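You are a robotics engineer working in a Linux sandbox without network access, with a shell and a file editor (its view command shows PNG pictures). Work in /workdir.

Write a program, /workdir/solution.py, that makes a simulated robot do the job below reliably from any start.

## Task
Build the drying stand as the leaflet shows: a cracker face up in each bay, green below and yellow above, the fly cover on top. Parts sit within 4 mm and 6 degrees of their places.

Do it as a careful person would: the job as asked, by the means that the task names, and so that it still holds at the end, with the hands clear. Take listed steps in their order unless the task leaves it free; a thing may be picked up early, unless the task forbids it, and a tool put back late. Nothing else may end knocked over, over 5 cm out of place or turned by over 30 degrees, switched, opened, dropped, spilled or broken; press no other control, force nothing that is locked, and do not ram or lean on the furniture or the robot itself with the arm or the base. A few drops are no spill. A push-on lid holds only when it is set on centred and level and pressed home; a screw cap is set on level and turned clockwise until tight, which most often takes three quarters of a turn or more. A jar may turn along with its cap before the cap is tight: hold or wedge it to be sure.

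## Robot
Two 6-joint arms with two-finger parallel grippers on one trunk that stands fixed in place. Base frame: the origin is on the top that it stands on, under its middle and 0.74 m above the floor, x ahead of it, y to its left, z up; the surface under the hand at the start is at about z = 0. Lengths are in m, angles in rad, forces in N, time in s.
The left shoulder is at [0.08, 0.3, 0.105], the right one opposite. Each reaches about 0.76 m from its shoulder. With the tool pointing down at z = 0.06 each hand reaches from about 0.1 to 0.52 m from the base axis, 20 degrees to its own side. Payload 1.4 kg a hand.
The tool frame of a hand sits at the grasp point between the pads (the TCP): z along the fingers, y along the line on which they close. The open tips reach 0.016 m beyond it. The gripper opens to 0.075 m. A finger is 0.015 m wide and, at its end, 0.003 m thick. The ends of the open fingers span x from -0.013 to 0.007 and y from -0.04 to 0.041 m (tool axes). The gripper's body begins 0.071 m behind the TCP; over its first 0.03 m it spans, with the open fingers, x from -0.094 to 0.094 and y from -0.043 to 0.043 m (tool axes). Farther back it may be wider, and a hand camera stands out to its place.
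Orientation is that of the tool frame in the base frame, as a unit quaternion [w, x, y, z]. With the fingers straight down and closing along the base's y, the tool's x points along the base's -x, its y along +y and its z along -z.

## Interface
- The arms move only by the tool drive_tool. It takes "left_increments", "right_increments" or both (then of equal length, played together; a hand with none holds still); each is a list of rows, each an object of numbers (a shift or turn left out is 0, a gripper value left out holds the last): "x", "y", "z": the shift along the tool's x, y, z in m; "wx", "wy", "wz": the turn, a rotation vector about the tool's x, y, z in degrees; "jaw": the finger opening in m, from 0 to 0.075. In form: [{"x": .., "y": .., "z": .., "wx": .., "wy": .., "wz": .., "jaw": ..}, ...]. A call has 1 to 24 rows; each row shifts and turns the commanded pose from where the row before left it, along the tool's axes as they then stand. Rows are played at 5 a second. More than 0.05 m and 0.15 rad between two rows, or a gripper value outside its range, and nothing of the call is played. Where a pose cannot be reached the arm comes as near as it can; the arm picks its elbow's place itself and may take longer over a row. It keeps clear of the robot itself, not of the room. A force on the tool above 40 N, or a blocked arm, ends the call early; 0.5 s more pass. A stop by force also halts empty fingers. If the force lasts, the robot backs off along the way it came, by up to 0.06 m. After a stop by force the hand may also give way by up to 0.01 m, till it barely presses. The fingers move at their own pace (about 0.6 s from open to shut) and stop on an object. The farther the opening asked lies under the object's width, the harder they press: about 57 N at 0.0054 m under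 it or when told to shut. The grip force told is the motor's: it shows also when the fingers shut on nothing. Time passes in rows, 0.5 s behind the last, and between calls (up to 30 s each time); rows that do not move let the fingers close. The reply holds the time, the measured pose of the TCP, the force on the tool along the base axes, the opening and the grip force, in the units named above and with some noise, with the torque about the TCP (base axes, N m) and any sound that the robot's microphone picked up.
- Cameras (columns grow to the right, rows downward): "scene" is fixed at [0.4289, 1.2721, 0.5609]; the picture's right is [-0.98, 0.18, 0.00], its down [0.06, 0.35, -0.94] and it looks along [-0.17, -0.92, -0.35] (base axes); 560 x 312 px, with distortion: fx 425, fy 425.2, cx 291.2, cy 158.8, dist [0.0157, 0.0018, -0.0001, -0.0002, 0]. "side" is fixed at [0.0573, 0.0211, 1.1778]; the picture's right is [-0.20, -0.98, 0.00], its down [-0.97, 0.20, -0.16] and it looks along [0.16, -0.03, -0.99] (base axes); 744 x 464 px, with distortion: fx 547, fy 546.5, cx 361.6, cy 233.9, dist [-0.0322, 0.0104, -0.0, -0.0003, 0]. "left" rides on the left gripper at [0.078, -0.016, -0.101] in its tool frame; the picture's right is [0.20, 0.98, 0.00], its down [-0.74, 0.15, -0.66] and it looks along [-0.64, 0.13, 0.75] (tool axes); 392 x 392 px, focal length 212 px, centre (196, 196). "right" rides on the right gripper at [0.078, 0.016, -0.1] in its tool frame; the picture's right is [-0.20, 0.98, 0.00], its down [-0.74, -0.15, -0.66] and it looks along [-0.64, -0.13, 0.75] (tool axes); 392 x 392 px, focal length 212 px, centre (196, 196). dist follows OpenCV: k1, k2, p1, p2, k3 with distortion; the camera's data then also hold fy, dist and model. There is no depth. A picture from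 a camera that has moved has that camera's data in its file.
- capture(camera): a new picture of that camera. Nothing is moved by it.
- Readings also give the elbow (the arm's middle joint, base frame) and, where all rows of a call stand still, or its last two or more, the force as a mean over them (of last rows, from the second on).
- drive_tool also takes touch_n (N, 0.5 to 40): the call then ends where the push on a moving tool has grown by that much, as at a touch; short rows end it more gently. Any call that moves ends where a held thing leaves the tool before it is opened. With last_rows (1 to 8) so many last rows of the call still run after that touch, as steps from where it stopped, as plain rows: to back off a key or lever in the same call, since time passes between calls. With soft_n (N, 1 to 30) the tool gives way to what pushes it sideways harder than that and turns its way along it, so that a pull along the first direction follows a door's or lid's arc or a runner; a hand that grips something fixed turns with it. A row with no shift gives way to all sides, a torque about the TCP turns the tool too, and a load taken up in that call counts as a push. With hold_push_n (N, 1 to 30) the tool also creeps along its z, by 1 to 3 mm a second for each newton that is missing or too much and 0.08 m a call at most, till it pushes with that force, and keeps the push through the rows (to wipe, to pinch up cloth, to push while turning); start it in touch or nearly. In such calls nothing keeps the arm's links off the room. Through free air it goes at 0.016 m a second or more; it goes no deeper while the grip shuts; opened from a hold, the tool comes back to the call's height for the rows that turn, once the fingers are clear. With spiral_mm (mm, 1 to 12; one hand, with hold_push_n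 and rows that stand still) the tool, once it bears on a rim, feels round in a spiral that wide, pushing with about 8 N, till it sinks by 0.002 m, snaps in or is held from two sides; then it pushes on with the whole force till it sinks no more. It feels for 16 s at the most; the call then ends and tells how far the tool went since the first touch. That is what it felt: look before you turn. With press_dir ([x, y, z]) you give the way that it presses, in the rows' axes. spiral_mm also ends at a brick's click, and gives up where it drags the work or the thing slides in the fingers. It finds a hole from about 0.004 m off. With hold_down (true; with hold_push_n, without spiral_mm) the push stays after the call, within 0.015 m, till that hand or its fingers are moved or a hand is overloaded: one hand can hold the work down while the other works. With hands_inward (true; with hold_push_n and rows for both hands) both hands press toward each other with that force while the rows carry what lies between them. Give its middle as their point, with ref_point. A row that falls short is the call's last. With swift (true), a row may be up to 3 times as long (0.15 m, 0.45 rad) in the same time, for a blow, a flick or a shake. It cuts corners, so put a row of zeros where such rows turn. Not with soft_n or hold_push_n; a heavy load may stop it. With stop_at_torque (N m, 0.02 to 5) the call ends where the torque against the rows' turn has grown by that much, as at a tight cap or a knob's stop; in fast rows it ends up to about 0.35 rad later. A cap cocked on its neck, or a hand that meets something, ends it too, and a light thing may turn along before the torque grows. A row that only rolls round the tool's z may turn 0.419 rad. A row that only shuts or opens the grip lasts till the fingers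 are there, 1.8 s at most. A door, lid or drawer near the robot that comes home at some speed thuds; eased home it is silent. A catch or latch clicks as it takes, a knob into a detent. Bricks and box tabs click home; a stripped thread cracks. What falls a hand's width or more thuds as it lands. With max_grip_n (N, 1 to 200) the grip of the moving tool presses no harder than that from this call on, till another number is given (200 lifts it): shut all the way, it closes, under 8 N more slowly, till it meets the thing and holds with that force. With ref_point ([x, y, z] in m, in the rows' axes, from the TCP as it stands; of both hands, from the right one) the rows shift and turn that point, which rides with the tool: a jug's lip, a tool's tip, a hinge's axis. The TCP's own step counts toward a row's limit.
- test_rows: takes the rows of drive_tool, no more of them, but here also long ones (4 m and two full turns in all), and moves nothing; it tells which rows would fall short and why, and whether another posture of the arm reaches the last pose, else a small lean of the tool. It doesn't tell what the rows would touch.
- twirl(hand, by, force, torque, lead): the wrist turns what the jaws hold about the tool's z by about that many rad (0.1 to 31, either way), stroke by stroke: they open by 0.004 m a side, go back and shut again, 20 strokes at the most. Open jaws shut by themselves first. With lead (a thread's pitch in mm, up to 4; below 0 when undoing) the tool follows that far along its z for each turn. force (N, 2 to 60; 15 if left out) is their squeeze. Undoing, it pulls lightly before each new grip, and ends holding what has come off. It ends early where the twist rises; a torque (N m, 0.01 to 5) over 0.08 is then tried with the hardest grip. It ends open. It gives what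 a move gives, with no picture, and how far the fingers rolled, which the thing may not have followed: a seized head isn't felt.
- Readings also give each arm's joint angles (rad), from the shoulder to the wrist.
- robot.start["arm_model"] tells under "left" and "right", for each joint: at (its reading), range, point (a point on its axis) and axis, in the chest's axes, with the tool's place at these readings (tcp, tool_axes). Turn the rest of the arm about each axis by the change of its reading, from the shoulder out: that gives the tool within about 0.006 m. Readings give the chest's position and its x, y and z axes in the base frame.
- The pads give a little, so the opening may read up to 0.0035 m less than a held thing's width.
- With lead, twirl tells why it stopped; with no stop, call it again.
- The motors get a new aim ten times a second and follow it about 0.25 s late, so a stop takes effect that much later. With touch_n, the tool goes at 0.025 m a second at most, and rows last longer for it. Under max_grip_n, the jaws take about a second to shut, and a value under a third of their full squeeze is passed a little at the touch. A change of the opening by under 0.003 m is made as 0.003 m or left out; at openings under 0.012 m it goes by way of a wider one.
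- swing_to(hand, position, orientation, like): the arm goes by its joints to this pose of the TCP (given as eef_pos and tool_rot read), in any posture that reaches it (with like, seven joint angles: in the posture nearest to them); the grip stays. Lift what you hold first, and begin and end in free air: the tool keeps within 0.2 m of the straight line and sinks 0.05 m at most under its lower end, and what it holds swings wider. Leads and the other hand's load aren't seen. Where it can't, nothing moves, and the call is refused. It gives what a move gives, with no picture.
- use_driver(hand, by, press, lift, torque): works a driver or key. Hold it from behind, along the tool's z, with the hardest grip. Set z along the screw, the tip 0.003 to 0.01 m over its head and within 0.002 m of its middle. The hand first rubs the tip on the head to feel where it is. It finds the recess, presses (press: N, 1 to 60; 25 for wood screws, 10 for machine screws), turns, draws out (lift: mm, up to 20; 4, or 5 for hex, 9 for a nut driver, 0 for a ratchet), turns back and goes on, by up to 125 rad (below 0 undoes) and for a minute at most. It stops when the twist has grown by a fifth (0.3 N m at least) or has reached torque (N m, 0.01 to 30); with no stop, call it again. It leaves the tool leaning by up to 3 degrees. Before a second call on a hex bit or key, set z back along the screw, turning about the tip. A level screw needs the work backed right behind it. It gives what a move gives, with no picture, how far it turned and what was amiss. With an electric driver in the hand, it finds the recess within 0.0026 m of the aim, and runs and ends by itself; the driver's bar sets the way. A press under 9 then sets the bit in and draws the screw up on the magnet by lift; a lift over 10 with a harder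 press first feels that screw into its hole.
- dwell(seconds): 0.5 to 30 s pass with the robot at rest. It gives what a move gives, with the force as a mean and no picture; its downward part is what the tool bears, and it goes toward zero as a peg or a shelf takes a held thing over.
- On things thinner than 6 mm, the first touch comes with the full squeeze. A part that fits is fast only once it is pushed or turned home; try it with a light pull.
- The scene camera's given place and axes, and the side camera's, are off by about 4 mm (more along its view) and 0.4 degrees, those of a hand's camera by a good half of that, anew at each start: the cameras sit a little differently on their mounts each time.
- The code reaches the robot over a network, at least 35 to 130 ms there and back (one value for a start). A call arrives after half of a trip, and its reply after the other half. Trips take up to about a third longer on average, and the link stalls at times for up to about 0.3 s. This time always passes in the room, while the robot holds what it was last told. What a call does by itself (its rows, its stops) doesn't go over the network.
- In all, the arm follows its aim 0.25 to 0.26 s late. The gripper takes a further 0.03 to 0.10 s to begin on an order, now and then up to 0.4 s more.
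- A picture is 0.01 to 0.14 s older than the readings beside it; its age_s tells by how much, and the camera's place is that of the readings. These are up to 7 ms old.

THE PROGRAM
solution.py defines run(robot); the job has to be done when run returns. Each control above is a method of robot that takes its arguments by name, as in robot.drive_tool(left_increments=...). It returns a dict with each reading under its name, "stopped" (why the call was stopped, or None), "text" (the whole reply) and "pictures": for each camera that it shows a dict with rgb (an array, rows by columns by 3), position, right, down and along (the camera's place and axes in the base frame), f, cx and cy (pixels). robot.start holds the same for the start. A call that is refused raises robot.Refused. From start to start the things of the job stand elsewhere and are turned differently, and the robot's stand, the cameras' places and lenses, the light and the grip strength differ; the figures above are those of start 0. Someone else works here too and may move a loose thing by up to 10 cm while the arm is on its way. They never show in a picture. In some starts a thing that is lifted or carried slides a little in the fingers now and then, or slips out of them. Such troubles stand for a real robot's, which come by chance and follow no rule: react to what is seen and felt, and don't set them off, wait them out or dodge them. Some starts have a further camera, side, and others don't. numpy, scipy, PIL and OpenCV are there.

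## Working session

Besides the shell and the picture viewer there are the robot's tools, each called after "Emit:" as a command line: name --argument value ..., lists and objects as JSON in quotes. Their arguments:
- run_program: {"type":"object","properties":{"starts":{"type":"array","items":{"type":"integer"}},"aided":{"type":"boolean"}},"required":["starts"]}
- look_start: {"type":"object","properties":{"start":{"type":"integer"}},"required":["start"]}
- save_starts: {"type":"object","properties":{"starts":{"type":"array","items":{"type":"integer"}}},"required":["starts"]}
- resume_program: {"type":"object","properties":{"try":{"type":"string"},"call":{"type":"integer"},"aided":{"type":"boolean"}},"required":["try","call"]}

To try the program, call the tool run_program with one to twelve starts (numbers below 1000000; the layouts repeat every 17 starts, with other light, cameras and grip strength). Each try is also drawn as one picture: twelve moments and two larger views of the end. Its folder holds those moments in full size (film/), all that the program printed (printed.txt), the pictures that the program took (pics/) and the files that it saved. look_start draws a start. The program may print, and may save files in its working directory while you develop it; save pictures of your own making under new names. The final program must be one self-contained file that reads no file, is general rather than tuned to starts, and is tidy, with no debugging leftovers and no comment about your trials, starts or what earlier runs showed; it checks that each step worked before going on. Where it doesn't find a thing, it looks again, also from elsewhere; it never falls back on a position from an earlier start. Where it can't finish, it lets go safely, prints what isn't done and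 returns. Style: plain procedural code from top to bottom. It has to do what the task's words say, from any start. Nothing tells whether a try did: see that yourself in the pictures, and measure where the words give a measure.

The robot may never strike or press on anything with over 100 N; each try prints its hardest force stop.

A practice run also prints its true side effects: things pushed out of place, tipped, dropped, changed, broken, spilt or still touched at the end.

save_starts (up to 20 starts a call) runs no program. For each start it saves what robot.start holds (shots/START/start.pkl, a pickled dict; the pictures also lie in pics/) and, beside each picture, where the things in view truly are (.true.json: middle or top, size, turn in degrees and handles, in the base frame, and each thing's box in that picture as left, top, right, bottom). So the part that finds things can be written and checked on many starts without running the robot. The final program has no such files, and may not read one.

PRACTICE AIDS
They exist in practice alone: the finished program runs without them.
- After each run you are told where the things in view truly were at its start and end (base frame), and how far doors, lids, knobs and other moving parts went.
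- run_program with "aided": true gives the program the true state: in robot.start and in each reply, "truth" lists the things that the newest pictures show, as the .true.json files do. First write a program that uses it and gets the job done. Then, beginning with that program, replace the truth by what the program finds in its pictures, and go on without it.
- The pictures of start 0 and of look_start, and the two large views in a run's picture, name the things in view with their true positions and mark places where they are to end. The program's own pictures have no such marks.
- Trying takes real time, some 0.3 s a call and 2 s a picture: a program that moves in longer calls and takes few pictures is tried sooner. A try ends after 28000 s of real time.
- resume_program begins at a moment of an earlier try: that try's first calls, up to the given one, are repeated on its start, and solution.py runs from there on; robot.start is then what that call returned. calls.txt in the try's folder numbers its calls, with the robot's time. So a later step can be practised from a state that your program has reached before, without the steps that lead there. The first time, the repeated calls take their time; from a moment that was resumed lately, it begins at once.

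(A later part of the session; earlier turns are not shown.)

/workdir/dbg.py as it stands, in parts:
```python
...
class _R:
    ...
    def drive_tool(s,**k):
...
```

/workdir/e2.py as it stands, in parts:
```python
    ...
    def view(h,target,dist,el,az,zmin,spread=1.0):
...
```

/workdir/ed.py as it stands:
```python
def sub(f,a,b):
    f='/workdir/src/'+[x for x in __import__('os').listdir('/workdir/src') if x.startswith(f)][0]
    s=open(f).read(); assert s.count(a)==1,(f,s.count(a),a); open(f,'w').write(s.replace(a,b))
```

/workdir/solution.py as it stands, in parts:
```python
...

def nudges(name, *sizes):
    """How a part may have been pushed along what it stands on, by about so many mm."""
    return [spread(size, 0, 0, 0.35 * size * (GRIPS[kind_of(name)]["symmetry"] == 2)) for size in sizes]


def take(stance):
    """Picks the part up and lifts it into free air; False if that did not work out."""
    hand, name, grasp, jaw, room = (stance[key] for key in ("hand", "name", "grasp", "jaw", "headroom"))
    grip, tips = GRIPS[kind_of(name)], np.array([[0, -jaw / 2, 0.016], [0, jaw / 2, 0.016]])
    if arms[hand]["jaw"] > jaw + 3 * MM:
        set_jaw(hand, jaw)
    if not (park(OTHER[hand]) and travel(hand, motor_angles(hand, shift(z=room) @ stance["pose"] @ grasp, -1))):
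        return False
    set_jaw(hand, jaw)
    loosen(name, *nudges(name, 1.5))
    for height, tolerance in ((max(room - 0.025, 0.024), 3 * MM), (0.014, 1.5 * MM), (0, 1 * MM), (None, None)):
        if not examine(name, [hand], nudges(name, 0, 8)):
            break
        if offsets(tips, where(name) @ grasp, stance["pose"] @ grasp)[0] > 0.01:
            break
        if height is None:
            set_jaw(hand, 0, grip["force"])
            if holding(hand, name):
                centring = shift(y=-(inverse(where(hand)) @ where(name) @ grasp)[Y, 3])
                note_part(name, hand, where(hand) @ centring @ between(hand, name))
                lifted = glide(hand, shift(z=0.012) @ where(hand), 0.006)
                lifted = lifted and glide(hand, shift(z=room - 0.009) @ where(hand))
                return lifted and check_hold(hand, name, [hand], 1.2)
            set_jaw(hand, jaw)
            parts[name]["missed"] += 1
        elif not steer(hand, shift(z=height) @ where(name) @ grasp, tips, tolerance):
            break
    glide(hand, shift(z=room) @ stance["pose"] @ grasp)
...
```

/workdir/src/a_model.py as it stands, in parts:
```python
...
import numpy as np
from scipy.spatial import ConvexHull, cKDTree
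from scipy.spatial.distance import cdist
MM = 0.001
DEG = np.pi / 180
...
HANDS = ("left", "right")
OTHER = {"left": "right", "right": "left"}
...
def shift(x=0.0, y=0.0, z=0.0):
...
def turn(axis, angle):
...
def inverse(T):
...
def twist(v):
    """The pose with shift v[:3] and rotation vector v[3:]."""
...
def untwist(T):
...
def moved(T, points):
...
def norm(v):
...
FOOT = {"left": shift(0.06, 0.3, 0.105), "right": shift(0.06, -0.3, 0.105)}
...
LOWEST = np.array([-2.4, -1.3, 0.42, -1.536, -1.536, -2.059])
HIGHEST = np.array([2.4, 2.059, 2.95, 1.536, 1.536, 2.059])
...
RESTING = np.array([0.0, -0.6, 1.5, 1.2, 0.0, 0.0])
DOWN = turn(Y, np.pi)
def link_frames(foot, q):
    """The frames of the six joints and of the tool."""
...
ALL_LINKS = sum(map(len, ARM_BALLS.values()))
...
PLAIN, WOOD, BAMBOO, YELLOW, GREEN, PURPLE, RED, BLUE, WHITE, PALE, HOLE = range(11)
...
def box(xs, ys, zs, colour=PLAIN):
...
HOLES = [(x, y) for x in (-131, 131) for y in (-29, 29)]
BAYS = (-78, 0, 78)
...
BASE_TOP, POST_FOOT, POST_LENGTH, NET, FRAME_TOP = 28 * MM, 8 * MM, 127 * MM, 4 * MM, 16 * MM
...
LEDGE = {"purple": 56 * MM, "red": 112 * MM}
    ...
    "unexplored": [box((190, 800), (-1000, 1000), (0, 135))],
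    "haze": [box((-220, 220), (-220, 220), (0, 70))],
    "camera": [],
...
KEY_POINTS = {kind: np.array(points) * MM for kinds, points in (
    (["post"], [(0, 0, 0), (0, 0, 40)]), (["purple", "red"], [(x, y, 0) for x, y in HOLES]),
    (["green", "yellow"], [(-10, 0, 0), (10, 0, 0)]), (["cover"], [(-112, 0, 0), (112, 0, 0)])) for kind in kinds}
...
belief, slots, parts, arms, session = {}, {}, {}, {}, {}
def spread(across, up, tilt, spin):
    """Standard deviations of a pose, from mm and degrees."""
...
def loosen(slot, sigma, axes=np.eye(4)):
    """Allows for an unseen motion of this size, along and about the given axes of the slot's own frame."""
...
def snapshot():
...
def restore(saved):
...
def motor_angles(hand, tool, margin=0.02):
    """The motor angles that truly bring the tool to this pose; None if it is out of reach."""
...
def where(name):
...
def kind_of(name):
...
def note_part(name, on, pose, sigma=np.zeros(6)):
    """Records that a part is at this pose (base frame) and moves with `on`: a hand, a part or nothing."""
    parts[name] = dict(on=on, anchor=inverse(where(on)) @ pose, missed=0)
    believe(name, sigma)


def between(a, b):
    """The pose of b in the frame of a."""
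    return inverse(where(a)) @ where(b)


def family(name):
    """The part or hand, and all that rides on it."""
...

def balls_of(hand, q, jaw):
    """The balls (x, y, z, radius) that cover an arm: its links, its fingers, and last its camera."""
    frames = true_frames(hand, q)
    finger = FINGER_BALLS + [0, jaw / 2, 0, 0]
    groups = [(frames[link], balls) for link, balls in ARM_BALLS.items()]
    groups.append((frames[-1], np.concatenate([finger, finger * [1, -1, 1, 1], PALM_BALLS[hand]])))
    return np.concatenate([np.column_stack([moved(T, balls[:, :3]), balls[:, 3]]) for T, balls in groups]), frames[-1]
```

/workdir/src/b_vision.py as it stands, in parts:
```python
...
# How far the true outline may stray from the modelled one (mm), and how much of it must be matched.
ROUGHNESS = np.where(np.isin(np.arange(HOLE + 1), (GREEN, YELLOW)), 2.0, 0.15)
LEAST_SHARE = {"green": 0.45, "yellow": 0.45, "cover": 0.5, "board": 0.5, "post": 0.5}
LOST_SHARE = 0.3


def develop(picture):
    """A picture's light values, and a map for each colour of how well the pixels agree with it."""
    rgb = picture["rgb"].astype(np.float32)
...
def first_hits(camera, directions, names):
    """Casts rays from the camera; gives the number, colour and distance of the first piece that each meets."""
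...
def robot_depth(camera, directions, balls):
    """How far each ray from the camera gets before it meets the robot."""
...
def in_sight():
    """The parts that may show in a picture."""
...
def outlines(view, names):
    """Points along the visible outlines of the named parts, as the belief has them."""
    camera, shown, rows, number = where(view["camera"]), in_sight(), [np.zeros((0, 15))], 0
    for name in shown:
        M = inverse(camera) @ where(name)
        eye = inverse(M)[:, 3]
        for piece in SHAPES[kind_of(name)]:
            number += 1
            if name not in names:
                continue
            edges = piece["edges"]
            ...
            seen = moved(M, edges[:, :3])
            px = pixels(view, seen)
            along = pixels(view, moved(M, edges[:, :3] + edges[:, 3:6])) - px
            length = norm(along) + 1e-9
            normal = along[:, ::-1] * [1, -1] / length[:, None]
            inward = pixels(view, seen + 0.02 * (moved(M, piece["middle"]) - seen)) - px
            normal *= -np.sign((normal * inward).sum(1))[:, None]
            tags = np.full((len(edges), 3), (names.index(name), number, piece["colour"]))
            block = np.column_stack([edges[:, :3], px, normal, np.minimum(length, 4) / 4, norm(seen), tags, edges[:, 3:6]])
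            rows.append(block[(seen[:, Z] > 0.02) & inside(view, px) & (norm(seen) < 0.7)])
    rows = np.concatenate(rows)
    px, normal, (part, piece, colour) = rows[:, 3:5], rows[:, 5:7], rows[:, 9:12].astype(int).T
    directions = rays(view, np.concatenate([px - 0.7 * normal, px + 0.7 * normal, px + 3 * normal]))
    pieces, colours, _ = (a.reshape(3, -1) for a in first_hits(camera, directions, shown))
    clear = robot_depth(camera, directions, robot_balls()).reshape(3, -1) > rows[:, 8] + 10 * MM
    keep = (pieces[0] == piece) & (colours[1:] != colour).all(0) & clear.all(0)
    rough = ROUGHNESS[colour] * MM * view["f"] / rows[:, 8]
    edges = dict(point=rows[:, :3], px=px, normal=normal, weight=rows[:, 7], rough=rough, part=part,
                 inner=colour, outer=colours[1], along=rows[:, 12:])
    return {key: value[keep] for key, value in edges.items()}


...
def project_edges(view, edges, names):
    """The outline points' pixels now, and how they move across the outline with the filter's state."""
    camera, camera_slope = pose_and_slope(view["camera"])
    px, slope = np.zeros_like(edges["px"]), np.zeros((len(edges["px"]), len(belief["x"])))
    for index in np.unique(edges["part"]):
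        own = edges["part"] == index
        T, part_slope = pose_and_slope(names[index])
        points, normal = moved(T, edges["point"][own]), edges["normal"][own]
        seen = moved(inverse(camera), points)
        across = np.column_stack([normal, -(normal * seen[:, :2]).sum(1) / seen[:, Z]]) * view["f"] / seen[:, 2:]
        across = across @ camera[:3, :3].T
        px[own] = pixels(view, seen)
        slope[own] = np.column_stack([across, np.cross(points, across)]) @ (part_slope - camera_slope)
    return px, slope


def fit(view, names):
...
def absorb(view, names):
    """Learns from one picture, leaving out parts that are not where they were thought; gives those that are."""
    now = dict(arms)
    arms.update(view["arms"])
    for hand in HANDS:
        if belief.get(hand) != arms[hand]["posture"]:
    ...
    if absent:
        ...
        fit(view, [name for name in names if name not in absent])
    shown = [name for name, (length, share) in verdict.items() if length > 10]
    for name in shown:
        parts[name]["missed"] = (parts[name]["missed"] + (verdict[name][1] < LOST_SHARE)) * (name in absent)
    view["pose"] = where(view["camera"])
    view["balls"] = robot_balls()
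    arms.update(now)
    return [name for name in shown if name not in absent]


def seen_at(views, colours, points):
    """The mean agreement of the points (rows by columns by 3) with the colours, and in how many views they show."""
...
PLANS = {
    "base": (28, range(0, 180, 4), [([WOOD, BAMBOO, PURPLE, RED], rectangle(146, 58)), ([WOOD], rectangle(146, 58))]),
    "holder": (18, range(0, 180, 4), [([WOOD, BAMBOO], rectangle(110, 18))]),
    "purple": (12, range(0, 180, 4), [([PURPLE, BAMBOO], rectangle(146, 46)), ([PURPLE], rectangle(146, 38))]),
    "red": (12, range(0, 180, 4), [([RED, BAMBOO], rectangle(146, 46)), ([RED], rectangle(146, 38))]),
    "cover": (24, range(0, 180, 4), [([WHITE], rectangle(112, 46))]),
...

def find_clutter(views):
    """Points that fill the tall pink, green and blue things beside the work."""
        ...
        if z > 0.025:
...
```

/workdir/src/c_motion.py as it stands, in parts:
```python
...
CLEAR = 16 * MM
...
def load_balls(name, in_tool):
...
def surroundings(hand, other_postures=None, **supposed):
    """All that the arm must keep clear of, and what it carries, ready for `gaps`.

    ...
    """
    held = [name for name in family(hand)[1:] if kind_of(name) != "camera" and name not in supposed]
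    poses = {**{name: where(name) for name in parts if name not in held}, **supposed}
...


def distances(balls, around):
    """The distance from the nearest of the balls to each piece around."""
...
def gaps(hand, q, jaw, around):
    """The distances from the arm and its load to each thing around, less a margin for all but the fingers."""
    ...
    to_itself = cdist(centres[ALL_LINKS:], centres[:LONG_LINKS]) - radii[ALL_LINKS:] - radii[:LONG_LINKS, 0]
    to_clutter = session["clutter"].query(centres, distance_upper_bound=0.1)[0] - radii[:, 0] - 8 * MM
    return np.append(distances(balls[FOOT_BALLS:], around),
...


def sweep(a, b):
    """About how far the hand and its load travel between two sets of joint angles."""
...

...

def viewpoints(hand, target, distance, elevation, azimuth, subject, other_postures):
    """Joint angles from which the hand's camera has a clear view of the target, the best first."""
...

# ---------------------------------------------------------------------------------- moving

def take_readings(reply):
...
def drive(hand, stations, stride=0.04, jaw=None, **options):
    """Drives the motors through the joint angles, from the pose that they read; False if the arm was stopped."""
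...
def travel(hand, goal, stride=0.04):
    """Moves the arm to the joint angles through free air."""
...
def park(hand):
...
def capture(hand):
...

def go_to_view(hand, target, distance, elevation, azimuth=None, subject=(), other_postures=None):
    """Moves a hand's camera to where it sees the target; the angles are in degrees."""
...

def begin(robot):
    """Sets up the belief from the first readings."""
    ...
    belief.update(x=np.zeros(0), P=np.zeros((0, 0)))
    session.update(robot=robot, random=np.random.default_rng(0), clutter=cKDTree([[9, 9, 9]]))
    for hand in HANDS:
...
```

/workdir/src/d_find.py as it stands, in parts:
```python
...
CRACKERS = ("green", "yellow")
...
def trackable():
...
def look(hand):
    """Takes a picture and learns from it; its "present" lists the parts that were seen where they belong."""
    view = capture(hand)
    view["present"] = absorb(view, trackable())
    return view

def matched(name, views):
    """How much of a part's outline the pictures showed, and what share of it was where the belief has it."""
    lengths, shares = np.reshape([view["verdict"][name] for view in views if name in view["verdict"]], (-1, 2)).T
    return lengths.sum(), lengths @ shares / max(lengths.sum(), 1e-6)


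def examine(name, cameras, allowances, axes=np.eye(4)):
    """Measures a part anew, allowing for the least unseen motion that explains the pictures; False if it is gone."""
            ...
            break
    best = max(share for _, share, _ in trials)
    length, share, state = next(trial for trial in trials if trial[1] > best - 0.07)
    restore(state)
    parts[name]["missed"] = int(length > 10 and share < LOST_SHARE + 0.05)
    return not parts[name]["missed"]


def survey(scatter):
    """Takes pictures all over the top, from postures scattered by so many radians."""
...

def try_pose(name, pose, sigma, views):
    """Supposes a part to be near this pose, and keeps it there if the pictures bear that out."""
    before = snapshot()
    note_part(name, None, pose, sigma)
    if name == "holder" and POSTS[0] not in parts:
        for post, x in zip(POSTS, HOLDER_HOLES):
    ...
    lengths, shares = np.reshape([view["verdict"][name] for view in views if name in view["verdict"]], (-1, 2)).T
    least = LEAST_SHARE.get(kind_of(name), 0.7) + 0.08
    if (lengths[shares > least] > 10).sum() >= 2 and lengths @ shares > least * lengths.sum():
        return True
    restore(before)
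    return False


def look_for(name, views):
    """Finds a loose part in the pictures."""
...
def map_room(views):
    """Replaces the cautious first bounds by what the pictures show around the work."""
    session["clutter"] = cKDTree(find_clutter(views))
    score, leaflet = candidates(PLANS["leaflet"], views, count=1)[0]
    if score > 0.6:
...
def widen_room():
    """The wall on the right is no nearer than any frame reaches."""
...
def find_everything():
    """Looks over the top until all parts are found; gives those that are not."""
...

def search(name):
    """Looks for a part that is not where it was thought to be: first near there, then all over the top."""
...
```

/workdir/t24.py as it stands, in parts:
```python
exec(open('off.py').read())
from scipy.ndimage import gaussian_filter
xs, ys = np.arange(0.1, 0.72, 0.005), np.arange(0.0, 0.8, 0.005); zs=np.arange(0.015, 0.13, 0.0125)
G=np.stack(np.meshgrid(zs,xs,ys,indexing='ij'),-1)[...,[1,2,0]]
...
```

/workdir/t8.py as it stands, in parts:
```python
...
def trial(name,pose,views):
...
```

View /workdir/v/m.png

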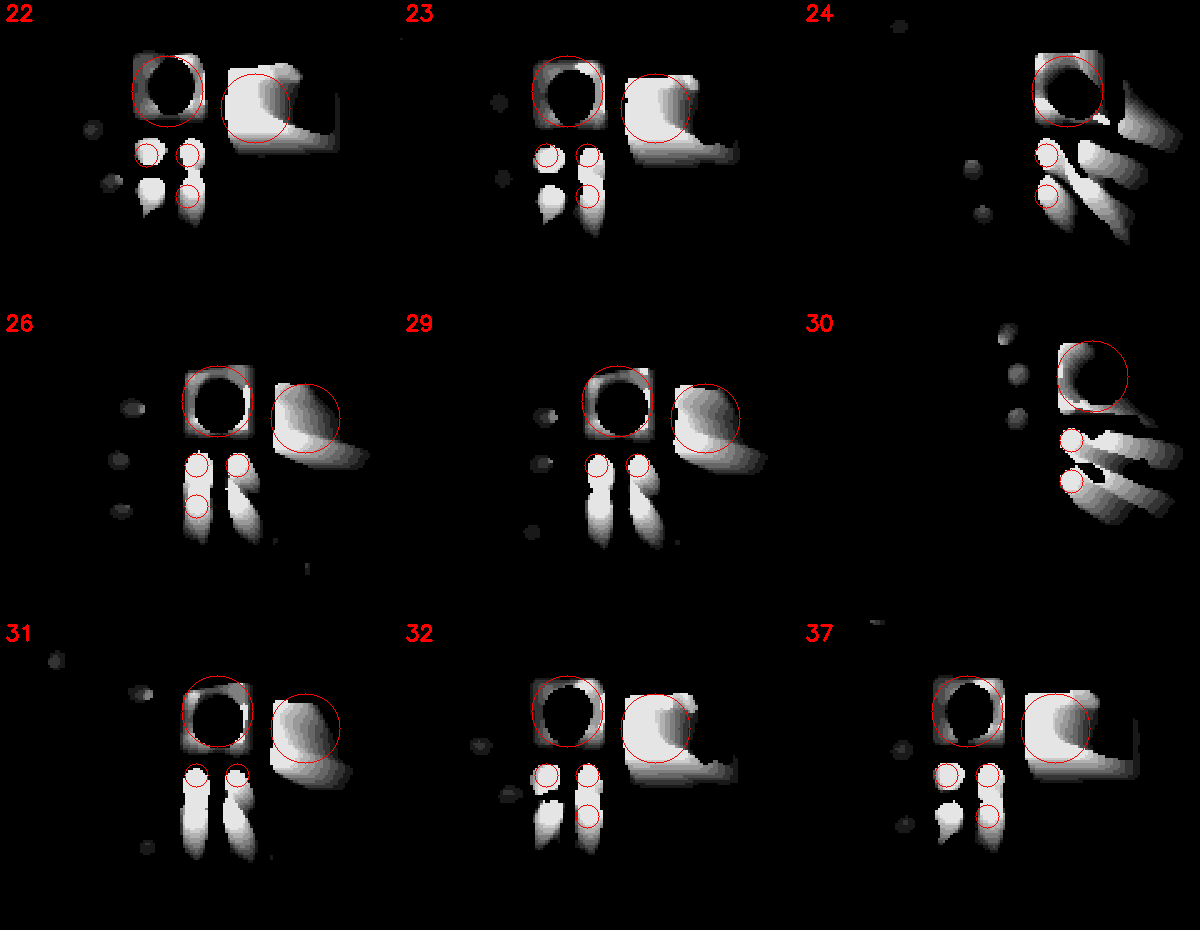

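```bash
cd /workdir && python3 - <<'E'
from ed import sub
s=open('src/b_vision.py').read()
s=s[:s.index('def find_clutter')]+'''def find_clutter(views, crackers):
    """Points that fill the upright pink, green and blue things beside the work, but for the crackers."""
    levels = np.arange(0.015, 0.13, 0.0125)
    floor = np.stack(np.meshgrid(np.arange(0.1, 0.72, 0.005), np.arange(0.0, 0.8, 0.005), [0], indexing="ij"), -1)[:, :, 0]
    layers = [seen_at(views, [GREEN, PURPLE, BLUE], floor + [0, 0, z]) for z in levels]
    agreeing = gaussian_filter([values * (count > 0.1) for values, count in layers], (1, 1.5, 1.5), mode="nearest")
    filled = np.logical_and.accumulate(agreeing > 0.57)
    filled &= norm(floor[:, :, None, :2] - crackers).min(2) > 0.045
    filled[1:] |= filled[5]
    return np.concatenate([floor[filled[i]] + [0, 0, levels[i] + 0.004] for i in range(1, len(levels))] + [[[9, 9, 9]]])
'''
open('src/b_vision.py','w').write(s)
sub('a','from scipy.spatial import ConvexHull','from scipy.ndimage import gaussian_filter\nfrom scipy.spatial import ConvexHull')
sub('d','''    session["clutter"] = cKDTree(find_clutter(views))
''','''    crackers = np.array([where(name)[:2, 3] for name in parts if kind_of(name) in CRACKERS])
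    session["clutter"] = cKDTree(find_clutter(views, crackers))
''')
sub('c','''- radii[:, 0] - 8 * MM''','''- radii[:, 0] - 12 * MM''')

# direction-aware share
sub('b','''        own = edges["part"] == index
        shown = np.maximum(edges["weight"] * telling, matched)[own]
        level = edges["normal"][own] @ where(view["camera"])[:2, :2].T
        tangent = np.cross(moved(where(names[index]), edges["point"][own]) - where(view["camera"])[:3, 3], edges["along"][own] @ where(names[index])[:3, :3].T)[:, :2]
        facing = tangent / (norm(tangent)[:, None] + 1e-12)
        angles = np.arange(12) * np.pi / 12
        tell = (facing @ np.array([np.cos(angles), np.sin(angles)])) ** 2
        view.setdefault("weakest", {})[names[index]] = ((matched[own] @ tell + 3) / (shown @ tell + 3)).min()
        verdict[names[index]] = (shown.sum() + 1e-6, matched[own].sum() / (shown.sum() + 1e-6))
    return verdict
''','''        own = edges["part"] == index
        shown = np.maximum(edges["weight"] * telling, matched)[own] + 1e-9
        share = matched[own].sum() / shown.sum()
        if kind_of(names[index]) in OBLONG:
            ends = edges["crosswise"][own]
            share = min(share, (matched[own] @ ends + 3) / (shown @ ends + 3) + 0.15)
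        verdict[names[index]] = (shown.sum(), share)
    return verdict
''')
sub('b','''np.minimum(length, 4) / 4, norm(seen), tags, edges[:, 3:6]])''','''np.minimum(length, 4) / 4, norm(seen), tags, edges[:, 3]])''')
sub('b','''[np.zeros((0, 15))], 0''','''[np.zeros((0, 13))], 0''')
sub('b','''inner=colour, outer=colours[1], along=rows[:, 12:])''','''inner=colour, outer=colours[1], crosswise=np.abs(rows[:, 12]) < 0.5 * MM)''')
sub('b','''LOST_SHARE = 0.3
''','''LOST_SHARE = 0.3

# Parts whose long sides still match when they have been moved along them, so that their ends must match too.
OBLONG = ("base", "holder", "purple", "red", "cover")
''')
sub('b','''ROUGHNESS = np.where(np.isin(np.arange(HOLE + 1), (GREEN, YELLOW)), 2.0, 0.15)''','''ROUGHNESS = np.array([{GREEN: 2.0, YELLOW: 2.0, WHITE: 0.6, PALE: 0.6}.get(colour, 0.15) for colour in range(HOLE + 1)])''')
E
sed -i 's/view.get(.weakest.,{}).get(name,1)/1/' t21.py
(python3 t21.py 22 23 24 26 > v/a.txt &  python3 t21.py 29 31 33 37 > v/b.txt; wait); cat v/a.txt v/b.txt > v/takes.txt; python3 - <<'E'
import numpy as np
R=[l.split() for l in open('/workdir/v/takes.txt')]
for k in ('post','purple','red','green','yellow','cover'):
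    A=np.array([[float(x) for x in r[4:]] for r in R if r[3]==k]); g=A[A[:,3]<6]
    print(k,len(A),len(g),'len',np.percentile(g[:,0],[0,10,50]).round(),'share',np.sort(g[:,1])[:6],'gain',np.percentile(g[:,5]-g[:,1],[90,97,100]).round(2),'err',np.percentile(g[:,3],[50,90]).round(1),np.percentile(g[:,7],[50,90,100]).round(1))
for r in R:
    if float(r[7])>=6: print(*r)
E
```

```text
post 129 128 len [16. 25. 45.] share [0.74 0.81 0.82 0.82 0.84 0.87] gain [0.03 0.05 0.25] err [0.7 1.4] [0.8 1.6 4.1]
purple 48 48 len [172. 195. 219.] share [0.72 0.74 0.76 0.77 0.79 0.79] gain [0.03 0.08 0.09] err [1.  1.6] [1.1 1.7 2. ]
red 36 36 len [174. 179. 199.] share [0.66 0.74 0.78 0.79 0.8  0.82] gain [0.03 0.09 0.21] err [1.3 4. ] [1.4 4.  4.9]
green 105 102 len [24. 48. 67.] share [0.13 0.69 0.69 0.7  0.72 0.74] gain [0.04 0.07 0.71] err [2.  2.9] [ 2.   3.3 11.6]
yellow 101 100 len [43. 58. 71.] share [0.55 0.6  0.61 0.63 0.67 0.68] gain [0.05 0.07 0.08] err [1.3 2. ] [1.3 2.2 3.8]
cover 37 32 len [78. 87. 94.] share [0.66 0.68 0.71 0.75 0.75 0.77] gain [0.07 0.08 0.15] err [1.6 3.8] [ 3.2  6.9 21. ]
22 123 0 green 65.62 0.0 1.0 60.92 47.04 0.07 1.0 42.09
23 238 0 cover 90.2 0.2 1.0 54.68 92.26 0.29 1.0 54.64
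23 239 0 cover 101.24 0.32 1.0 54.33 102.56 0.32 1.0 54.71
23 240 1 cover 99.53 0.37 1.0 55.96 99.52 0.38 1.0 58.36
23 241 2 cover 95.99 0.44 1.0 56.01 94.66 0.38 1.0 55.91
23 242 3 cover 90.5 0.38 1.0 55.32 90.0 0.39 1.0 55.21
26 14 0 post 34.44 0.33 1.0 8.09 33.63 0.29 1.0 3.55
33 215 0 yellow 70.31 0.0 1.0 94.55 70.31 0.0 1.0 94.55
37 127 0 green 16.12 0.62 1.0 11.01 30.64 0.9 1.0 3.88
37 128 1 green 18.37 0.93 1.0 6.56 41.92 0.86 1.0 3.6
```

```bash
cd /workdir && for s in 22 23 24 26 29 31 33 37; do echo -n "$s: "; grep -o " low .*" runs/009_start$s/log.txt | sed 's/ low //' | tr ',' '\n' | awk '{split($NF,a,"/"); if (a[2]<0.3) print $1}' | sort | uniq -c | tr '\n' ' '; echo; done; grep -h -o "base [0-9]*/0\.[0-2][0-9]" runs/009_start*/log.txt | head -20
```

```text
22:       3 base       1 cover       4 green       6 post       1 red 
23:       3 base       2 cover       1 green       1 red       2 yellow 
24:       1 holder 
26:       1 base       4 post       2 yellow 
29:       3 green 
31:       1 red 
33:       2 base       8 cover       1 holder       1 post       9 yellow 
37:       2 base       1 board       1 green       2 holder       2 post       2 red 
base 33/0.04
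base 29/0.00
base 30/0.00
base 34/0.02
base 33/0.27
base 36/0.21
base 32/0.00
base 32/0.05
base 15/0.25
base 15/0.29
base 27/0.23
base 28/0.00
```

```bash
cd /workdir && python3 - <<'E'
from ed import sub
# ---- doubt
sub('a','anchor=inverse(where(on)) @ pose, missed=0)','anchor=inverse(where(on)) @ pose, doubt=0)')
sub('a','''def between(a, b):''','''def lost(name):
    """Whether much of the part's outline was missing from the latest pictures."""
    return parts[name]["doubt"] > 45


def between(a, b):''')
sub('b','''        parts[name]["missed"] = (parts[name]["missed"] + (verdict[name][1] < LOST_SHARE)) * (name in absent)
''','''        length, share = verdict[name]
        parts[name]["doubt"] = (parts[name]["doubt"] + length * (share < LOST_SHARE)) * (name in absent)
''')
sub('b','''    """Learns from one picture, leaving out parts that are not where they were thought; gives those that are."""''','''    """Learns from one picture, leaving out parts that are not where they were thought."""''')
sub('b','''    shown = [name for name, (length, share) in verdict.items() if length > 10]
    for name in shown:
        length, share = verdict[name]
        parts[name]["doubt"] = (parts[name]["doubt"] + length * (share < LOST_SHARE)) * (name in absent)
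''','''    for name, (length, share) in verdict.items():
        if length > 10:
            parts[name]["doubt"] = (parts[name]["doubt"] + length * (share < LOST_SHARE)) * (name in absent)
''')
sub('b','''    arms.update(now)
    return [name for name in shown if name not in absent]
''','''    arms.update(now)
''')
# ---- viewpoints
s=open('src/c_motion.py').read()
a=s.index('def viewpoints'); b=s.index('# ---------------------------------------------------------------------------------- moving')
s=s[:a]+'''def viewpoints(hand, points, distance, elevation, unlike, other_postures):
    """Joint angles from which the hand's camera sees the points, in other ways than from `unlike`; the best first."""
    random, mount, target, options = session["random"], between("camera " + hand, hand), points.mean(0), []
    former = np.reshape([(target - eye) / norm(target - eye) for eye in unlike], (-1, 3))
    for wide in np.linspace(0.2, 1.6, 2500):
        off = random.normal(size=4) * wide
        up, far = elevation + 15 * DEG * off[0], distance * np.exp(0.2 * off[1] if off[1] > 0 else 0.1 * off[1])
        aim = shift(*target) @ turn(Z, random.uniform(-np.pi, np.pi)) @ turn(Y, -np.pi / 2 - up) @ shift(z=-far)
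        camera = (aim @ turn(Z, random.uniform(-np.pi, np.pi)) @ turn(Y, 28 * DEG * np.tanh(off[2] / 2))
                  @ turn(X, (20 * np.tanh(off[3] / 2) - 14) * DEG))
        q = motor_angles(hand, camera @ mount, 0.08)
        if q is not None:
            likeness = ((former @ aim[:3, Z]) ** 2).max(initial=0)
            options.append((off @ off + 1.5 * sweep(q, arms[hand]["q"]) + 5 * likeness, q, camera))
    around, rated = surroundings(hand, other_postures), []
    blockers = [name for name in in_sight() if parts[name]["on"] not in HANDS]
    for cost, q, camera in sorted(options, key=lambda option: option[0]):
        if len(rated) < 60 and gaps(hand, q, arms[hand]["jaw"], around).min() > 0.02:
            seen = moved(inverse(camera), points[::1 + len(points) // 40])
            sight = seen / norm(seen)[:, None]
            robot = np.concatenate([around["other"], balls_of(hand, q, arms[hand]["jaw"])[0]])
            depth = np.minimum(first_hits(camera, sight, blockers)[2] + 0.02, robot_depth(camera, sight, robot))
            visible = (depth > norm(seen)) & (np.abs(seen[:, :2]).max(1) < 0.85 * seen[:, Z])
            rated += [(cost - 12 * visible.mean(), q)] * bool(visible.any())
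    return [q for _, q in sorted(rated, key=lambda option: option[0])]


'''+s[b:]
a=s.index('def go_to_view'); b=s.index('def begin')
s=s[:a]+'''def go_to_view(hand, points, distance, elevation, unlike=(), other_postures=None):
    """Moves a hand's camera to where it sees the points, from about so far away and so many degrees up."""
    return any(travel(hand, q) for q in viewpoints(hand, points, distance, elevation * DEG, unlike, other_postures)[:5])


'''+s[b:]
open('src/c_motion.py','w').write(s)
sub('c','''def sweep(a, b):''','''def body_gap(hand, q, jaw):
    """How much nearer the robot would let the hand come to its trunk and feet, which it judges by its motors."""
    balls, tool = balls_of(hand, q, jaw)
    x, y, z = moved(link_frames(FOOT[hand], q)[-1] @ inverse(tool), balls[ALL_LINKS:, :3]).T
    to_foot = np.hypot(x - 0.06, norm(np.maximum(np.column_stack([abs(abs(y) - 0.3) - 0.08, z - 0.04]), 0))) - 0.04
    to_trunk = norm(np.maximum(np.column_stack([np.hypot(x + 0.01, y) - 0.052, z - 0.085]), 0)) - 0.005
    return (np.minimum(to_foot, to_trunk) - balls[ALL_LINKS:, 3]).min()


def sweep(a, b):''')
sub('c','''clutter=cKDTree([[9, 9, 9]]))''','''clutter=cKDTree([[9, 9, 9]]), failures=[])''')
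sub('c','''    held = [name for name in family(hand)[1:] if kind_of(name) != "camera" and name not in supposed]''','''    held = [name for name in held_by(hand) if name not in supposed]''')
sub('a','''def balls_of(hand, q, jaw):''','''def held_by(hand):
    return [name for name in family(hand)[1:] if kind_of(name) != "camera"]


def balls_of(hand, q, jaw):''')
sub('a','''    "haze": [box((-220, 220), (-220, 220), (0, 70))],''','''    "haze": [box((-220, 220), (-220, 220), (0, 100))],''')

# ---- finding
sub('d','''    """Takes a picture and learns from it; its "present" lists the parts that were seen where they belong."""
    view = capture(hand)
    view["present"] = absorb(view, trackable())
''','''    """Takes a picture and learns from it."""
    view = capture(hand)
    absorb(view, trackable())
''')
sub('d','''def examine(name, cameras, allowances, axes=np.eye(4)):''','''def examine(name, cameras, allowances, axes=np.eye(4), least=0.35):''')
sub('d','''    best = max(share for _, share, _ in trials)
    length, share, state = next(trial for trial in trials if trial[1] > best - 0.07)
    restore(state)
    parts[name]["missed"] = int(length > 10 and share < LOST_SHARE + 0.05)
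    return not parts[name]["missed"]
''','''    enough = max(share for _, share, _ in trials) - (0.08 if len(views) > 1 else 0.2)
    length, share, state = next(trial for trial in trials if trial[1] > enough)
    restore(state)
    parts[name]["doubt"] = 99 * (length > 10 and share < least)
    return not lost(name)
''')
sub('d','''def try_pose(name, pose, sigma, views):
    """Supposes a part to be near this pose, and keeps it there if the pictures bear that out."""
    before = snapshot()
    note_part(name, None, pose, sigma)
''','''def try_pose(name, pose, sigma, views, on=None):
    """Supposes a part to be near this pose, and keeps it there if the pictures bear that out."""
    before = snapshot()
    if name in parts and kind_of(name) in OBLONG and (inverse(where(name)) @ pose)[X, X] < 0:
        pose = pose @ turn(Z, np.pi)
    note_part(name, on, pose, sigma)
''')
sub('d','''    lengths, shares = np.reshape([view["verdict"][name] for view in views if name in view["verdict"]], (-1, 2)).T
    least = LEAST_SHARE.get(kind_of(name), 0.7) + 0.08
    if (lengths[shares > least] > 10).sum() >= 2 and lengths @ shares > least * lengths.sum():
        return True
''','''    least = LEAST_SHARE.get(kind_of(name), 0.7) + 0.08
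    witnesses = sum(length > 10 and share > least for length, share in (matched(name, [view]) for view in views))
    if witnesses >= 2 and matched(name, views)[1] > least:
        parts[name]["doubt"] = 0
        return True
''')
s=open('src/d_find.py').read()
s=s[:s.index('def search(name)')]+'''def nudges(name, *sizes):
    """How a part may have been pushed along what it stands on, by about so many mm; a post leans instead."""
    if kind_of(name) == "post":
        return [spread(min(size, 1.5), 0, 0.6 * size, 0) for size in sizes]
    return [spread(size, 0, 0, 0.35 * size * (kind_of(name) in OBLONG)) for size in sizes]


def search(name, haunts=()):
    """Looks for a lost part: at its haunts (what it is on there, and its pose), near them, then all over the top."""
    last, views = where(name), []
    haunts = [*haunts, (parts[name]["on"], last)]
    for hand in HANDS:
        park(hand)
    note_part("haze", None, shift(*last[:2, 3]))
    note_part(name, None, shift(z=-1.0) @ last)
    for attempt in range(6):
        if attempt < 4:
            spot = haunts[-1 - attempt % len(haunts)][1]
            points = spot[:3, 3] * [1, 1, 0] + session["random"].normal(size=(30, 3)) * [0.05, 0.05, 0] + [0, 0, 0.02]
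            for hand in HANDS:
                if go_to_view(hand, points, 0.3, 65, [view["pose"][:3, 3] for view in views]):
                    views.append(look(hand))
                park(hand)
        else:
            views += survey(0.15 * (attempt - 4))
        found = any(try_pose(name, pose, *nudges(name, size), views, on) for size in (2, 8) for on, pose in haunts)
        if found or (kind_of(name) in PLANS and look_for(name, views)):
            del parts["haze"]
            widen_room()
            return True
    return False
'''
open('src/d_find.py','w').write(s)
E
cat > src/e_handle.py <<'E'


# ---------------------------------------------------------------------------------- choosing a grasp

FRAME_GRIP = dict(points=[(0, 42.25, 6, 0), (0, -42.25, 6, 0)], width=7.5, openings=(26,), force=40, spins=2, symmetry=2)
CRACKER_GRIP = dict(points=[(0, 0, 2.5, 2)], width=55, openings=(62, 68, 75), force=5, spins=24, symmetry=24)

# How each kind of part is held. points: where the fingertips' lowest corner goes, and how far leaning fingers reach
# past that; width: what lies between them; openings: those to come and go with (all mm); force: the squeeze (N);
# spins: from how many sides it can be taken; symmetry: in how many turns it fits its seat.
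GRIPS = {"purple": FRAME_GRIP, "red": FRAME_GRIP, "green": CRACKER_GRIP, "yellow": CRACKER_GRIP,
         "post": dict(points=[(0, 0, 62, 8)], width=14.2, openings=(30, 40), force=30, spins=24, symmetry=24),
         "cover": dict(points=[(0, 0, 33, 9)], width=24, openings=(48,), force=25, spins=24, symmetry=2)}
LEANS = np.arange(-60, 46, 7.5) * DEG

# How far above its seat a part first comes near what takes it (m).
ENTRY = {"post": 0.02, "purple": 0.079, "red": 0.024, "green": 0.012, "yellow": 0.012, "cover": 0.004}


def grasp_pose(kind, point, lean, spin):
    """The tool's pose in the frame of the part."""
    sine = np.sin(lean)
    return (turn(Z, 2 * np.pi * spin / GRIPS[kind]["spins"]) @ shift(*np.array(point[:3]) * MM)
            @ shift(-point[3] * sine * MM, 0, (6.5 - 5 * abs(sine)) * abs(sine) * MM) @ DOWN @ turn(Y, lean)
            @ shift((5 * sine - 0.5) * MM, 0, -16 * MM))


def rate_stance(hand, name, pose, grasp, around, least_gap, margin):
    """The hand with its fingers round a part at this pose, and what that costs; None if it does not fit there."""
    q = motor_angles(hand, pose @ grasp, margin)
    if q is None or motor_angles(hand, shift(z=0.03) @ pose @ grasp, 0.6 * margin) is None:
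        return None
    options = [(np.exp(-gap / (5 * MM)).sum(), jaw) for jaw in np.array(GRIPS[kind_of(name)]["openings"]) * MM
               for gap in [np.append(gaps(hand, q, jaw, around), body_gap(hand, q, jaw) + 4 * MM)]
               if gap.min() > least_gap]
    if not options:
        return None
    crowding, jaw = min(options)
    strain = np.exp(-np.minimum(q - LOWEST, HIGHEST - q) / 0.12).sum()
    setbacks = sum(2 * np.exp(-(sweep(q, bad) / 0.1) ** 2) for arm, bad in session["failures"] if arm == hand)
    return dict(hand=hand, name=name, pose=pose, grasp=grasp, q=q, jaw=jaw, around=around, least_gap=least_gap,
                cost=crowding + strain + setbacks)


def stances(name, pose):
    """The ways in which either hand could have its fingers round a part at this pose."""
    grip, found = GRIPS[kind_of(name)], []
    for hand in HANDS:
        around = surroundings(hand, [RESTING], **{name: pose})
        for point, lean, spin in product(grip["points"], LEANS, range(grip["spins"])):
            stance = rate_stance(hand, name, pose, grasp_pose(kind_of(name), point, lean, spin), around, 0.8 * MM, 0.08)
            if stance:
                hold = (hand, point, lean, spin % (grip["spins"] // grip["symmetry"]))
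                found.append(dict(stance, hold=hold, cost=stance["cost"] + 0.6 * lean ** 2))
    return found


def airiness(stance):
    """The gap that the hand gains by rising straight up, with the part and without. Notes that "headroom"."""
    if "headroom" not in stance:
        hand, name, jaw = stance["hand"], stance["name"], stance["jaw"]
        loaded = dict(surroundings(hand, [RESTING], **{name: None}), load=load_balls(name, inverse(stance["grasp"])))
        stance.update(headroom=0, airiness=0)
        for height in np.arange(0.015, 0.15, 0.01):
            q = motor_angles(hand, shift(z=height) @ stance["pose"] @ stance["grasp"], 0.03)
            gap = -1 if q is None else gaps(hand, q, jaw, stance["around"]).min()
            if gap < stance["least_gap"] or stance["airiness"] > CLEAR:
                break
            gap = min(gap, gaps(hand, q, jaw, loaded).min())
            if height > 0.03 and gap > stance["airiness"] - 0.5 * MM:
                stance.update(headroom=height, airiness=min(gap, 0.4 * height))
    return stance["airiness"]


def airiest(options, needs=(CLEAR, 9 * MM, 5 * MM)):
    """The cheapest of the options (a cost, then stances) that leave the hand room to come and go; None if none do."""
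    for need, (_, *chosen) in product(needs, sorted(options, key=lambda option: option[0])):
        if all(airiness(stance) > need for stance in chosen):
            return chosen
    return None


def best_pair(takes, leaves):
    """The best stances to take a part and to leave it with one and the same hold; None if there are none."""
    return airiest([(take["cost"] + leave["cost"] + 0.3 * sweep(take["q"], leave["q"]), take, leave)
                    for take in takes for leave in leaves if take["hold"] == leave["hold"]])


def leaving_stance(hand, name, pose):
    """The best stance to leave a part at this pose, as it now sits in the hand; None if there is none."""
    around, grasp, count = surroundings(hand, [RESTING], **{name: pose}), between(name, hand), GRIPS[kind_of(name)]["symmetry"]
    options = [rate_stance(hand, name, pose @ turn(Z, 2 * np.pi * i / count), grasp, around, -1.5 * MM, 0.03)
               for i in range(count)]
    chosen = airiest([(stance["cost"] + 0.3 * sweep(stance["q"], arms[hand]["q"]), stance) for stance in options if stance],
                     (CLEAR - 2 * MM, 7 * MM, 3 * MM))
    return chosen and chosen[0]


def free_spots(name, near):
    """Poses on the bare top at which the part would lie well clear of all else, the nearest first."""
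    random, spots = session["random"], []
    around = surroundings("left", **{name: None, "table": None})
    for x, y, angle in random.uniform((0.1, -0.6, 0), (0.5, 0.45, np.pi), (1500, 3)):
        pose = shift(x, y) @ turn(Z, angle)
        balls = load_balls(name, pose)[::3]
        room = min(distances(balls, around).min(), session["clutter"].query(balls[:, :3])[0].min() - 0.02)
        if room > 0.018:
            spots.append((norm(pose[:3, 3] - near) - 3 * min(room, 0.04), pose))
    taken = []
    for _, pose in sorted(spots, key=lambda spot: spot[0]):
        if all(norm(untwist(inverse(pose) @ other) * [1, 1, 1, 0, 0, 0.05]) > 0.06 for other in taken):
            taken.append(pose)
    return taken[:15]


def plan_move(names, goal):
    """A stance to take one of the parts, and None if it can go straight to the goal, or else a spot on the way."""
    takes = [stance for name in names for stance in stances(name, where(name))]
    leaves = stances(names[0], goal)
    pair = best_pair(takes, leaves)
    if pair:
        return pair[0], None
    for name in names:
        own = [take for take in takes if take["name"] == name]
        for spot in free_spots(name, (where(name)[:3, 3] + goal[:3, 3]) / 2 * [0.8, 1, 0]) if own and leaves else []:
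            halfway = stances(name, spot)
            pair = best_pair(own, halfway)
            if pair and best_pair(halfway, leaves):
                return pair[0], spot
    return None, None


# ---------------------------------------------------------------------------------- handling

def set_jaw(hand, opening, force=200):
    rows = [{"jaw": float(opening)}, {}]
    take_readings(session["robot"].drive_tool(**{hand + "_increments": rows}, max_grip_n=force))


def glide(hand, tool, stride=0.015):
    """Moves the tool along a straight line to this true pose."""
    start = where(hand)
    step = untwist(inverse(start) @ tool)
    count = int(norm(step[:3]) / 0.012) + 1
    stations = [motor_angles(hand, start @ twist(step * (i + 1) / count), -0.03) for i in range(count)]
    return all(q is not None for q in stations) and drive(hand, stations, stride)


def rise(hand, height):
    """Lifts the tool straight up to this height, slowly at first."""
    gain = height - where(hand)[Z, 3]
    return (gain < 0.02 or glide(hand, shift(z=0.012) @ where(hand), 0.006)) and glide(
        hand, shift(z=height - where(hand)[Z, 3]) @ where(hand))


def offsets(points, pose, target):
    """How far the farthest of these points is beside its target, and how far the lowest is above it."""
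    error = moved(pose, points) - moved(target, points)
    return norm(error[:, :2]).max(), error[:, Z].min()


def steer(hand, tool, points, tolerance, tries=5):
    """Glides to a pose, and corrects what friction leaves until the points (tool frame) are near; False if blocked."""
    for attempt in range(tries):
        if not glide(hand, tool):
            return False
        beside, above = offsets(points, where(hand), tool)
        if beside < tolerance and abs(above) < tolerance + 0.7 * MM:
            break
        if attempt and above > 4.5 * MM:
            return False
    return True


def holding(hand, name):
    return abs(arms[hand]["jaw"] - (GRIPS[kind_of(name)]["width"] - 1) * MM) < 3.5 * MM


def check_hold(hand, name, cameras, slip):
    """Measures how the part sits in the hand, where it may have slid by some mm or more; False if it is gone."""
    turning = 0.25 * DEG if kind_of(name) in CRACKERS else DEG
    sliding = np.array([MM, 0.3 * MM, MM, 0.3 * turning, turning, 0.3 * turning])
    seen = examine(name, cameras, [size * sliding for size in (slip, 3, 9)], between(name, hand))
    return holding(hand, name) and (seen or len(cameras) == 1)


def take(stance, wary):
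    """Picks the part up and lifts it into free air; False if that did not work out."""
    hand, name, grasp, jaw, room = (stance[key] for key in ("hand", "name", "grasp", "jaw", "headroom"))
    tips, above = np.array([[0, -jaw / 2, 0.016], [0, jaw / 2, 0.016]]), shift(z=room) @ stance["pose"] @ grasp
    if gaps(hand, arms[hand]["q"], jaw, surroundings(hand)).min() < 6 * MM and not park(hand):
        return False
    set_jaw(hand, jaw)
    if not (park(OTHER[hand]) and travel(hand, motor_angles(hand, above, -1))):
        return False
    loosen(name, *nudges(name, 1.5))
    for height, tolerance in ((max(room - 0.025, 0.024), 3 * MM), (0.014, 1.5 * MM), (0, 1 * MM), (None, None)):
        if not examine(name, [hand], nudges(name, 0), least=0.47 if wary else 0.25):
            break
        if height is None:
            set_jaw(hand, 0, GRIPS[kind_of(name)]["force"])
            if holding(hand, name):
                centring = shift(y=-(inverse(where(hand)) @ where(name) @ grasp)[Y, 3])
                note_part(name, hand, where(hand) @ centring @ between(hand, name))
                return rise(hand, above[Z, 3] + 3 * MM) and check_hold(hand, name, [hand], 1.2)
            set_jaw(hand, jaw)
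            parts[name]["doubt"] = 99
        elif not steer(hand, shift(z=height) @ where(name) @ grasp, tips, tolerance):
            break
    rise(hand, above[Z, 3])
    return False


def lower(hand, name, seat, on, cameras):
    """Lowers the held part to its seat in steps, measuring after each; False if it is caught on the way, or gone."""
    points, entry = KEY_POINTS[kind_of(name)], ENTRY[kind_of(name)] if on else 0.004
    heights = [entry + 0.012, entry + 0.004, *np.linspace(entry, 0.5 * MM, int(entry / 0.008) + 2)[1:]]
    for height in heights:
        target = shift(z=height) @ where(on) @ seat
        tries = 6 if height > entry else 2 if entry > 0.015 else 4
        if not steer(hand, target @ between(name, hand), moved(between(hand, name), points), 0.8 * MM, tries):
            return False
        if on:
            loosen("base", spread(0.2, 0, 0, 0.05))
        if not check_hold(hand, name, cameras, 0.2) or offsets(points, where(name), target)[1] > 4 * MM:
            return False
    return True


def let_go(hand, name, opening, on, height):
    """Opens the fingers, and notes the part as lying level at this height."""
    pose = where(name)
    set_jaw(hand, opening)
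    level = shift(*pose[:2, 3], height) @ turn(Z, np.arctan2(pose[Y, X], pose[X, X]))
    note_part(name, on, level, spread(2.5, 0.3, 0.3, 0) if kind_of(name) in CRACKERS
              else spread(1.5, 2, 1, kind_of(name) in OBLONG))


def leave(hand, name, on, pose):
    """Carries the held part to a pose on the part `on` or on the top, lowers it there and lets go."""
    stance, other = leaving_stance(hand, name, pose), OTHER[hand]
    if stance is None or not park(other):
        return False
    seat, above = inverse(where(on)) @ stance["pose"], shift(z=stance["headroom"]) @ stance["pose"] @ stance["grasp"]
    postures = [motor_angles(hand, above, -1), stance["q"]]
    if not travel(hand, postures[0], 0.025) or not holding(hand, name):
        return False
    outline = load_balls(name, shift(z=ENTRY[kind_of(name)] / 2) @ stance["pose"])[:, :3]
    eye = stance["pose"] @ stance["grasp"] @ between(hand, "camera " + hand)
    cameras = [other, hand] if go_to_view(other, outline, 0.24, 40, [eye[:3, 3]], postures) else [hand]
    for _ in range(2):
        if not check_hold(hand, name, cameras, 1.5) or (on and lost("base")):
            return False
        lowered = lower(hand, name, seat, on, cameras)
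        if lowered:
            let_go(hand, name, stance["jaw"], on, pose[Z, 3])
        rise(hand, above[Z, 3] + 3 * MM)
        if lowered:
            examine(name, cameras, nudges(name, 0, 6) + [spread(4, 6, 4, 2)])
            return True
    session["failures"].append((hand, stance["q"]))
    return False


def set_down(hand, name):
    """Lowers the held part onto whatever lies under it, and lets go."""
    tool, around, jaw, drop = where(hand), surroundings(hand), arms[hand]["jaw"], 0
    for deeper in np.arange(0.003, 0.4, 0.003):
        q = motor_angles(hand, shift(z=-deeper) @ tool, 0)
        if q is None or gaps(hand, q, jaw, around).min() < 0:
            break
        drop = deeper
    glide(hand, shift(z=-drop) @ tool, 0.01)
    set_jaw(hand, min(GRIPS[kind_of(name)]["openings"]) * MM)
    note_part(name, None, where(name))
    rise(hand, tool[Z, 3])
E
cat > src/f_job.py <<'E'


# ---------------------------------------------------------------------------------- the job

def in_place(name, seat, strict):
    """Whether a part sits in its seat. Those that nothing centres are held to less, if strict, for the cameras' sake."""
    error = inverse(seat) @ where(name)
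    angle = np.hypot(np.arccos(min(error[Z, Z], 1)), np.arcsin(error[Y, X]) * (kind_of(name) in OBLONG))
    middle = KEY_POINTS[kind_of(name)].mean(0)
    limit = 2.2 if strict and kind_of(name) in (*CRACKERS, "cover") else 3.4
    return not lost(name) and norm(moved(error, middle) - middle) < limit * MM and angle < 4.5 * DEG


def relocate(name, haunts):
    """Finds a part again if it is lost; False if it stays so."""
    if lost(name) and parts[name]["on"] == "holder":
        search("holder")
    return not lost(name) or search(name, haunts)


def carry(stance, places):
    """Takes a part to the first of the places (what it is on there, and its pose) that will have it, or else back."""
    hand, name = stance["hand"], stance["name"]
    home = (parts[name]["on"], stance["pose"])
    if not take(stance, wary=len(session["failures"]) < 3):
        session["failures"].append((hand, stance["q"]))
    for on, pose in places + [home]:
        if name in held_by(hand) and holding(hand, name):
            leave(hand, name, on, pose)
    if name in held_by(hand) and holding(hand, name):
        for spot in free_spots(name, where(name)[:3, 3] * [1, 1, 0]):
            if not holding(hand, name) or leave(hand, name, None, spot):
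                break
        else:
            set_down(hand, name)
    if name in held_by(hand):
        note_part(name, None, where(name))
        parts[name]["doubt"] = 99
    return [home] + places[:1]


def install(names, on, seat):
    """Brings one of the parts to the seat on the part `on` and checks it there; gives its name, or None."""
    session["failures"], haunts = [], []
    for attempt in range(10):
        if not relocate("base", []):
            return None
        names = [name for name in names if relocate(name, haunts * (len(names) == 1))]
        for name in names:
            if in_place(name, where(on) @ seat, strict=attempt < 4):
                note_part(name, on, where(name), nudges(name, 1)[0])
                return name
        stance, spot = plan_move(names, where(on) @ seat) if names else (None, None)
        if stance is None:
            return None
        haunts = carry(stance, [(None, spot)] if spot is not None else [(on, where(on) @ seat)] * 2)
        if parts[stance["name"]]["on"] != haunts[0][0] or lost(stance["name"]):
            names = [stance["name"]]
    return None


def inspect(names):
    """Measures the parts afresh from above, with the fingers out of the way."""
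    points, eyes = np.concatenate([load_balls(name, where(name))[:, :3] for name in names]), []
    for hand in sorted(HANDS, key=lambda hand: -sweep(arms[hand]["q"], RESTING)):
        if park(OTHER[hand]) and go_to_view(hand, points, 0.24, 65, eyes):
            eyes.append(look(hand)["pose"][:3, 3])


def build_layer(kind, on, seats):
    """Fills the seats with parts of one kind, and sets right those that are found to be off."""
    placed = [None] * len(seats)
    for strict in (True, True, False):
        for i, seat in enumerate(seats):
            spare = [name for name in parts if kind_of(name) == kind and name not in placed]
            if placed[i] is None or not in_place(placed[i], where(on) @ seat, True):
                placed[i] = install([placed[i]] if placed[i] else spare, on, seat)
            if placed[i] is None:
                return False
        inspect(placed)
        if all(in_place(name, where(on) @ seat, strict) for name, seat in zip(placed, seats)):
            return True
    return False


def layers():
    """The leaflet's steps in their order: the kind of part, what it goes on, and its seats there."""
    holes = [shift(x * MM, y * MM, POST_FOOT) for x, y in HOLES]
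    yield "post", "base", sorted(holes, key=lambda hole: -(where("base") @ hole)[X, 3])
    for frame, colour in (("purple", "green"), ("red", "yellow")):
        yield frame, "base", [shift(z=LEDGE[frame])]
        bays = [shift(*between(frame, "base")[:2, 3] / 2) @ shift(x * MM, 0, NET) for x in BAYS]
        yield colour, frame, sorted(bays, key=lambda bay: (where(frame) @ bay)[Y, 3])
    yield "cover", "red", [shift(*between("red", "base")[:2, 3] / 2, FRAME_TOP)]


def build():
    """Does the job; gives what is left undone, or None."""
    for hand in HANDS:
        tool = where(hand)
        for share in (0.5, 1):
            glide(hand, shift(z=share * (0.19 - tool[Z, 3])) @ tool @ turn(Y, -25 * DEG * share), 0.03)
        set_jaw(hand, 4 * MM)
        park(hand)
    missing = find_everything()
    if missing:
        return "nothing is built, since these were not found: " + ", ".join(missing)
    for kind, on, seats in layers():
        if not build_layer(kind, on, seats):
            return f"the {kind} layer is not complete, and those above it are missing"
    return None


def run(robot):
    begin(robot)
    try:
        undone = build()
    except robot.Refused as refusal:
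        undone = f"the stand is unfinished, since a move was refused ({refusal})"
    for hand in HANDS:
        for name in held_by(hand):
            set_down(hand, name)
        park(hand)
    print(f"Not done: {undone}." if undone else "The drying stand is built.")
E
grep -n "missed" src/*.py
```

```text
(no output)
```

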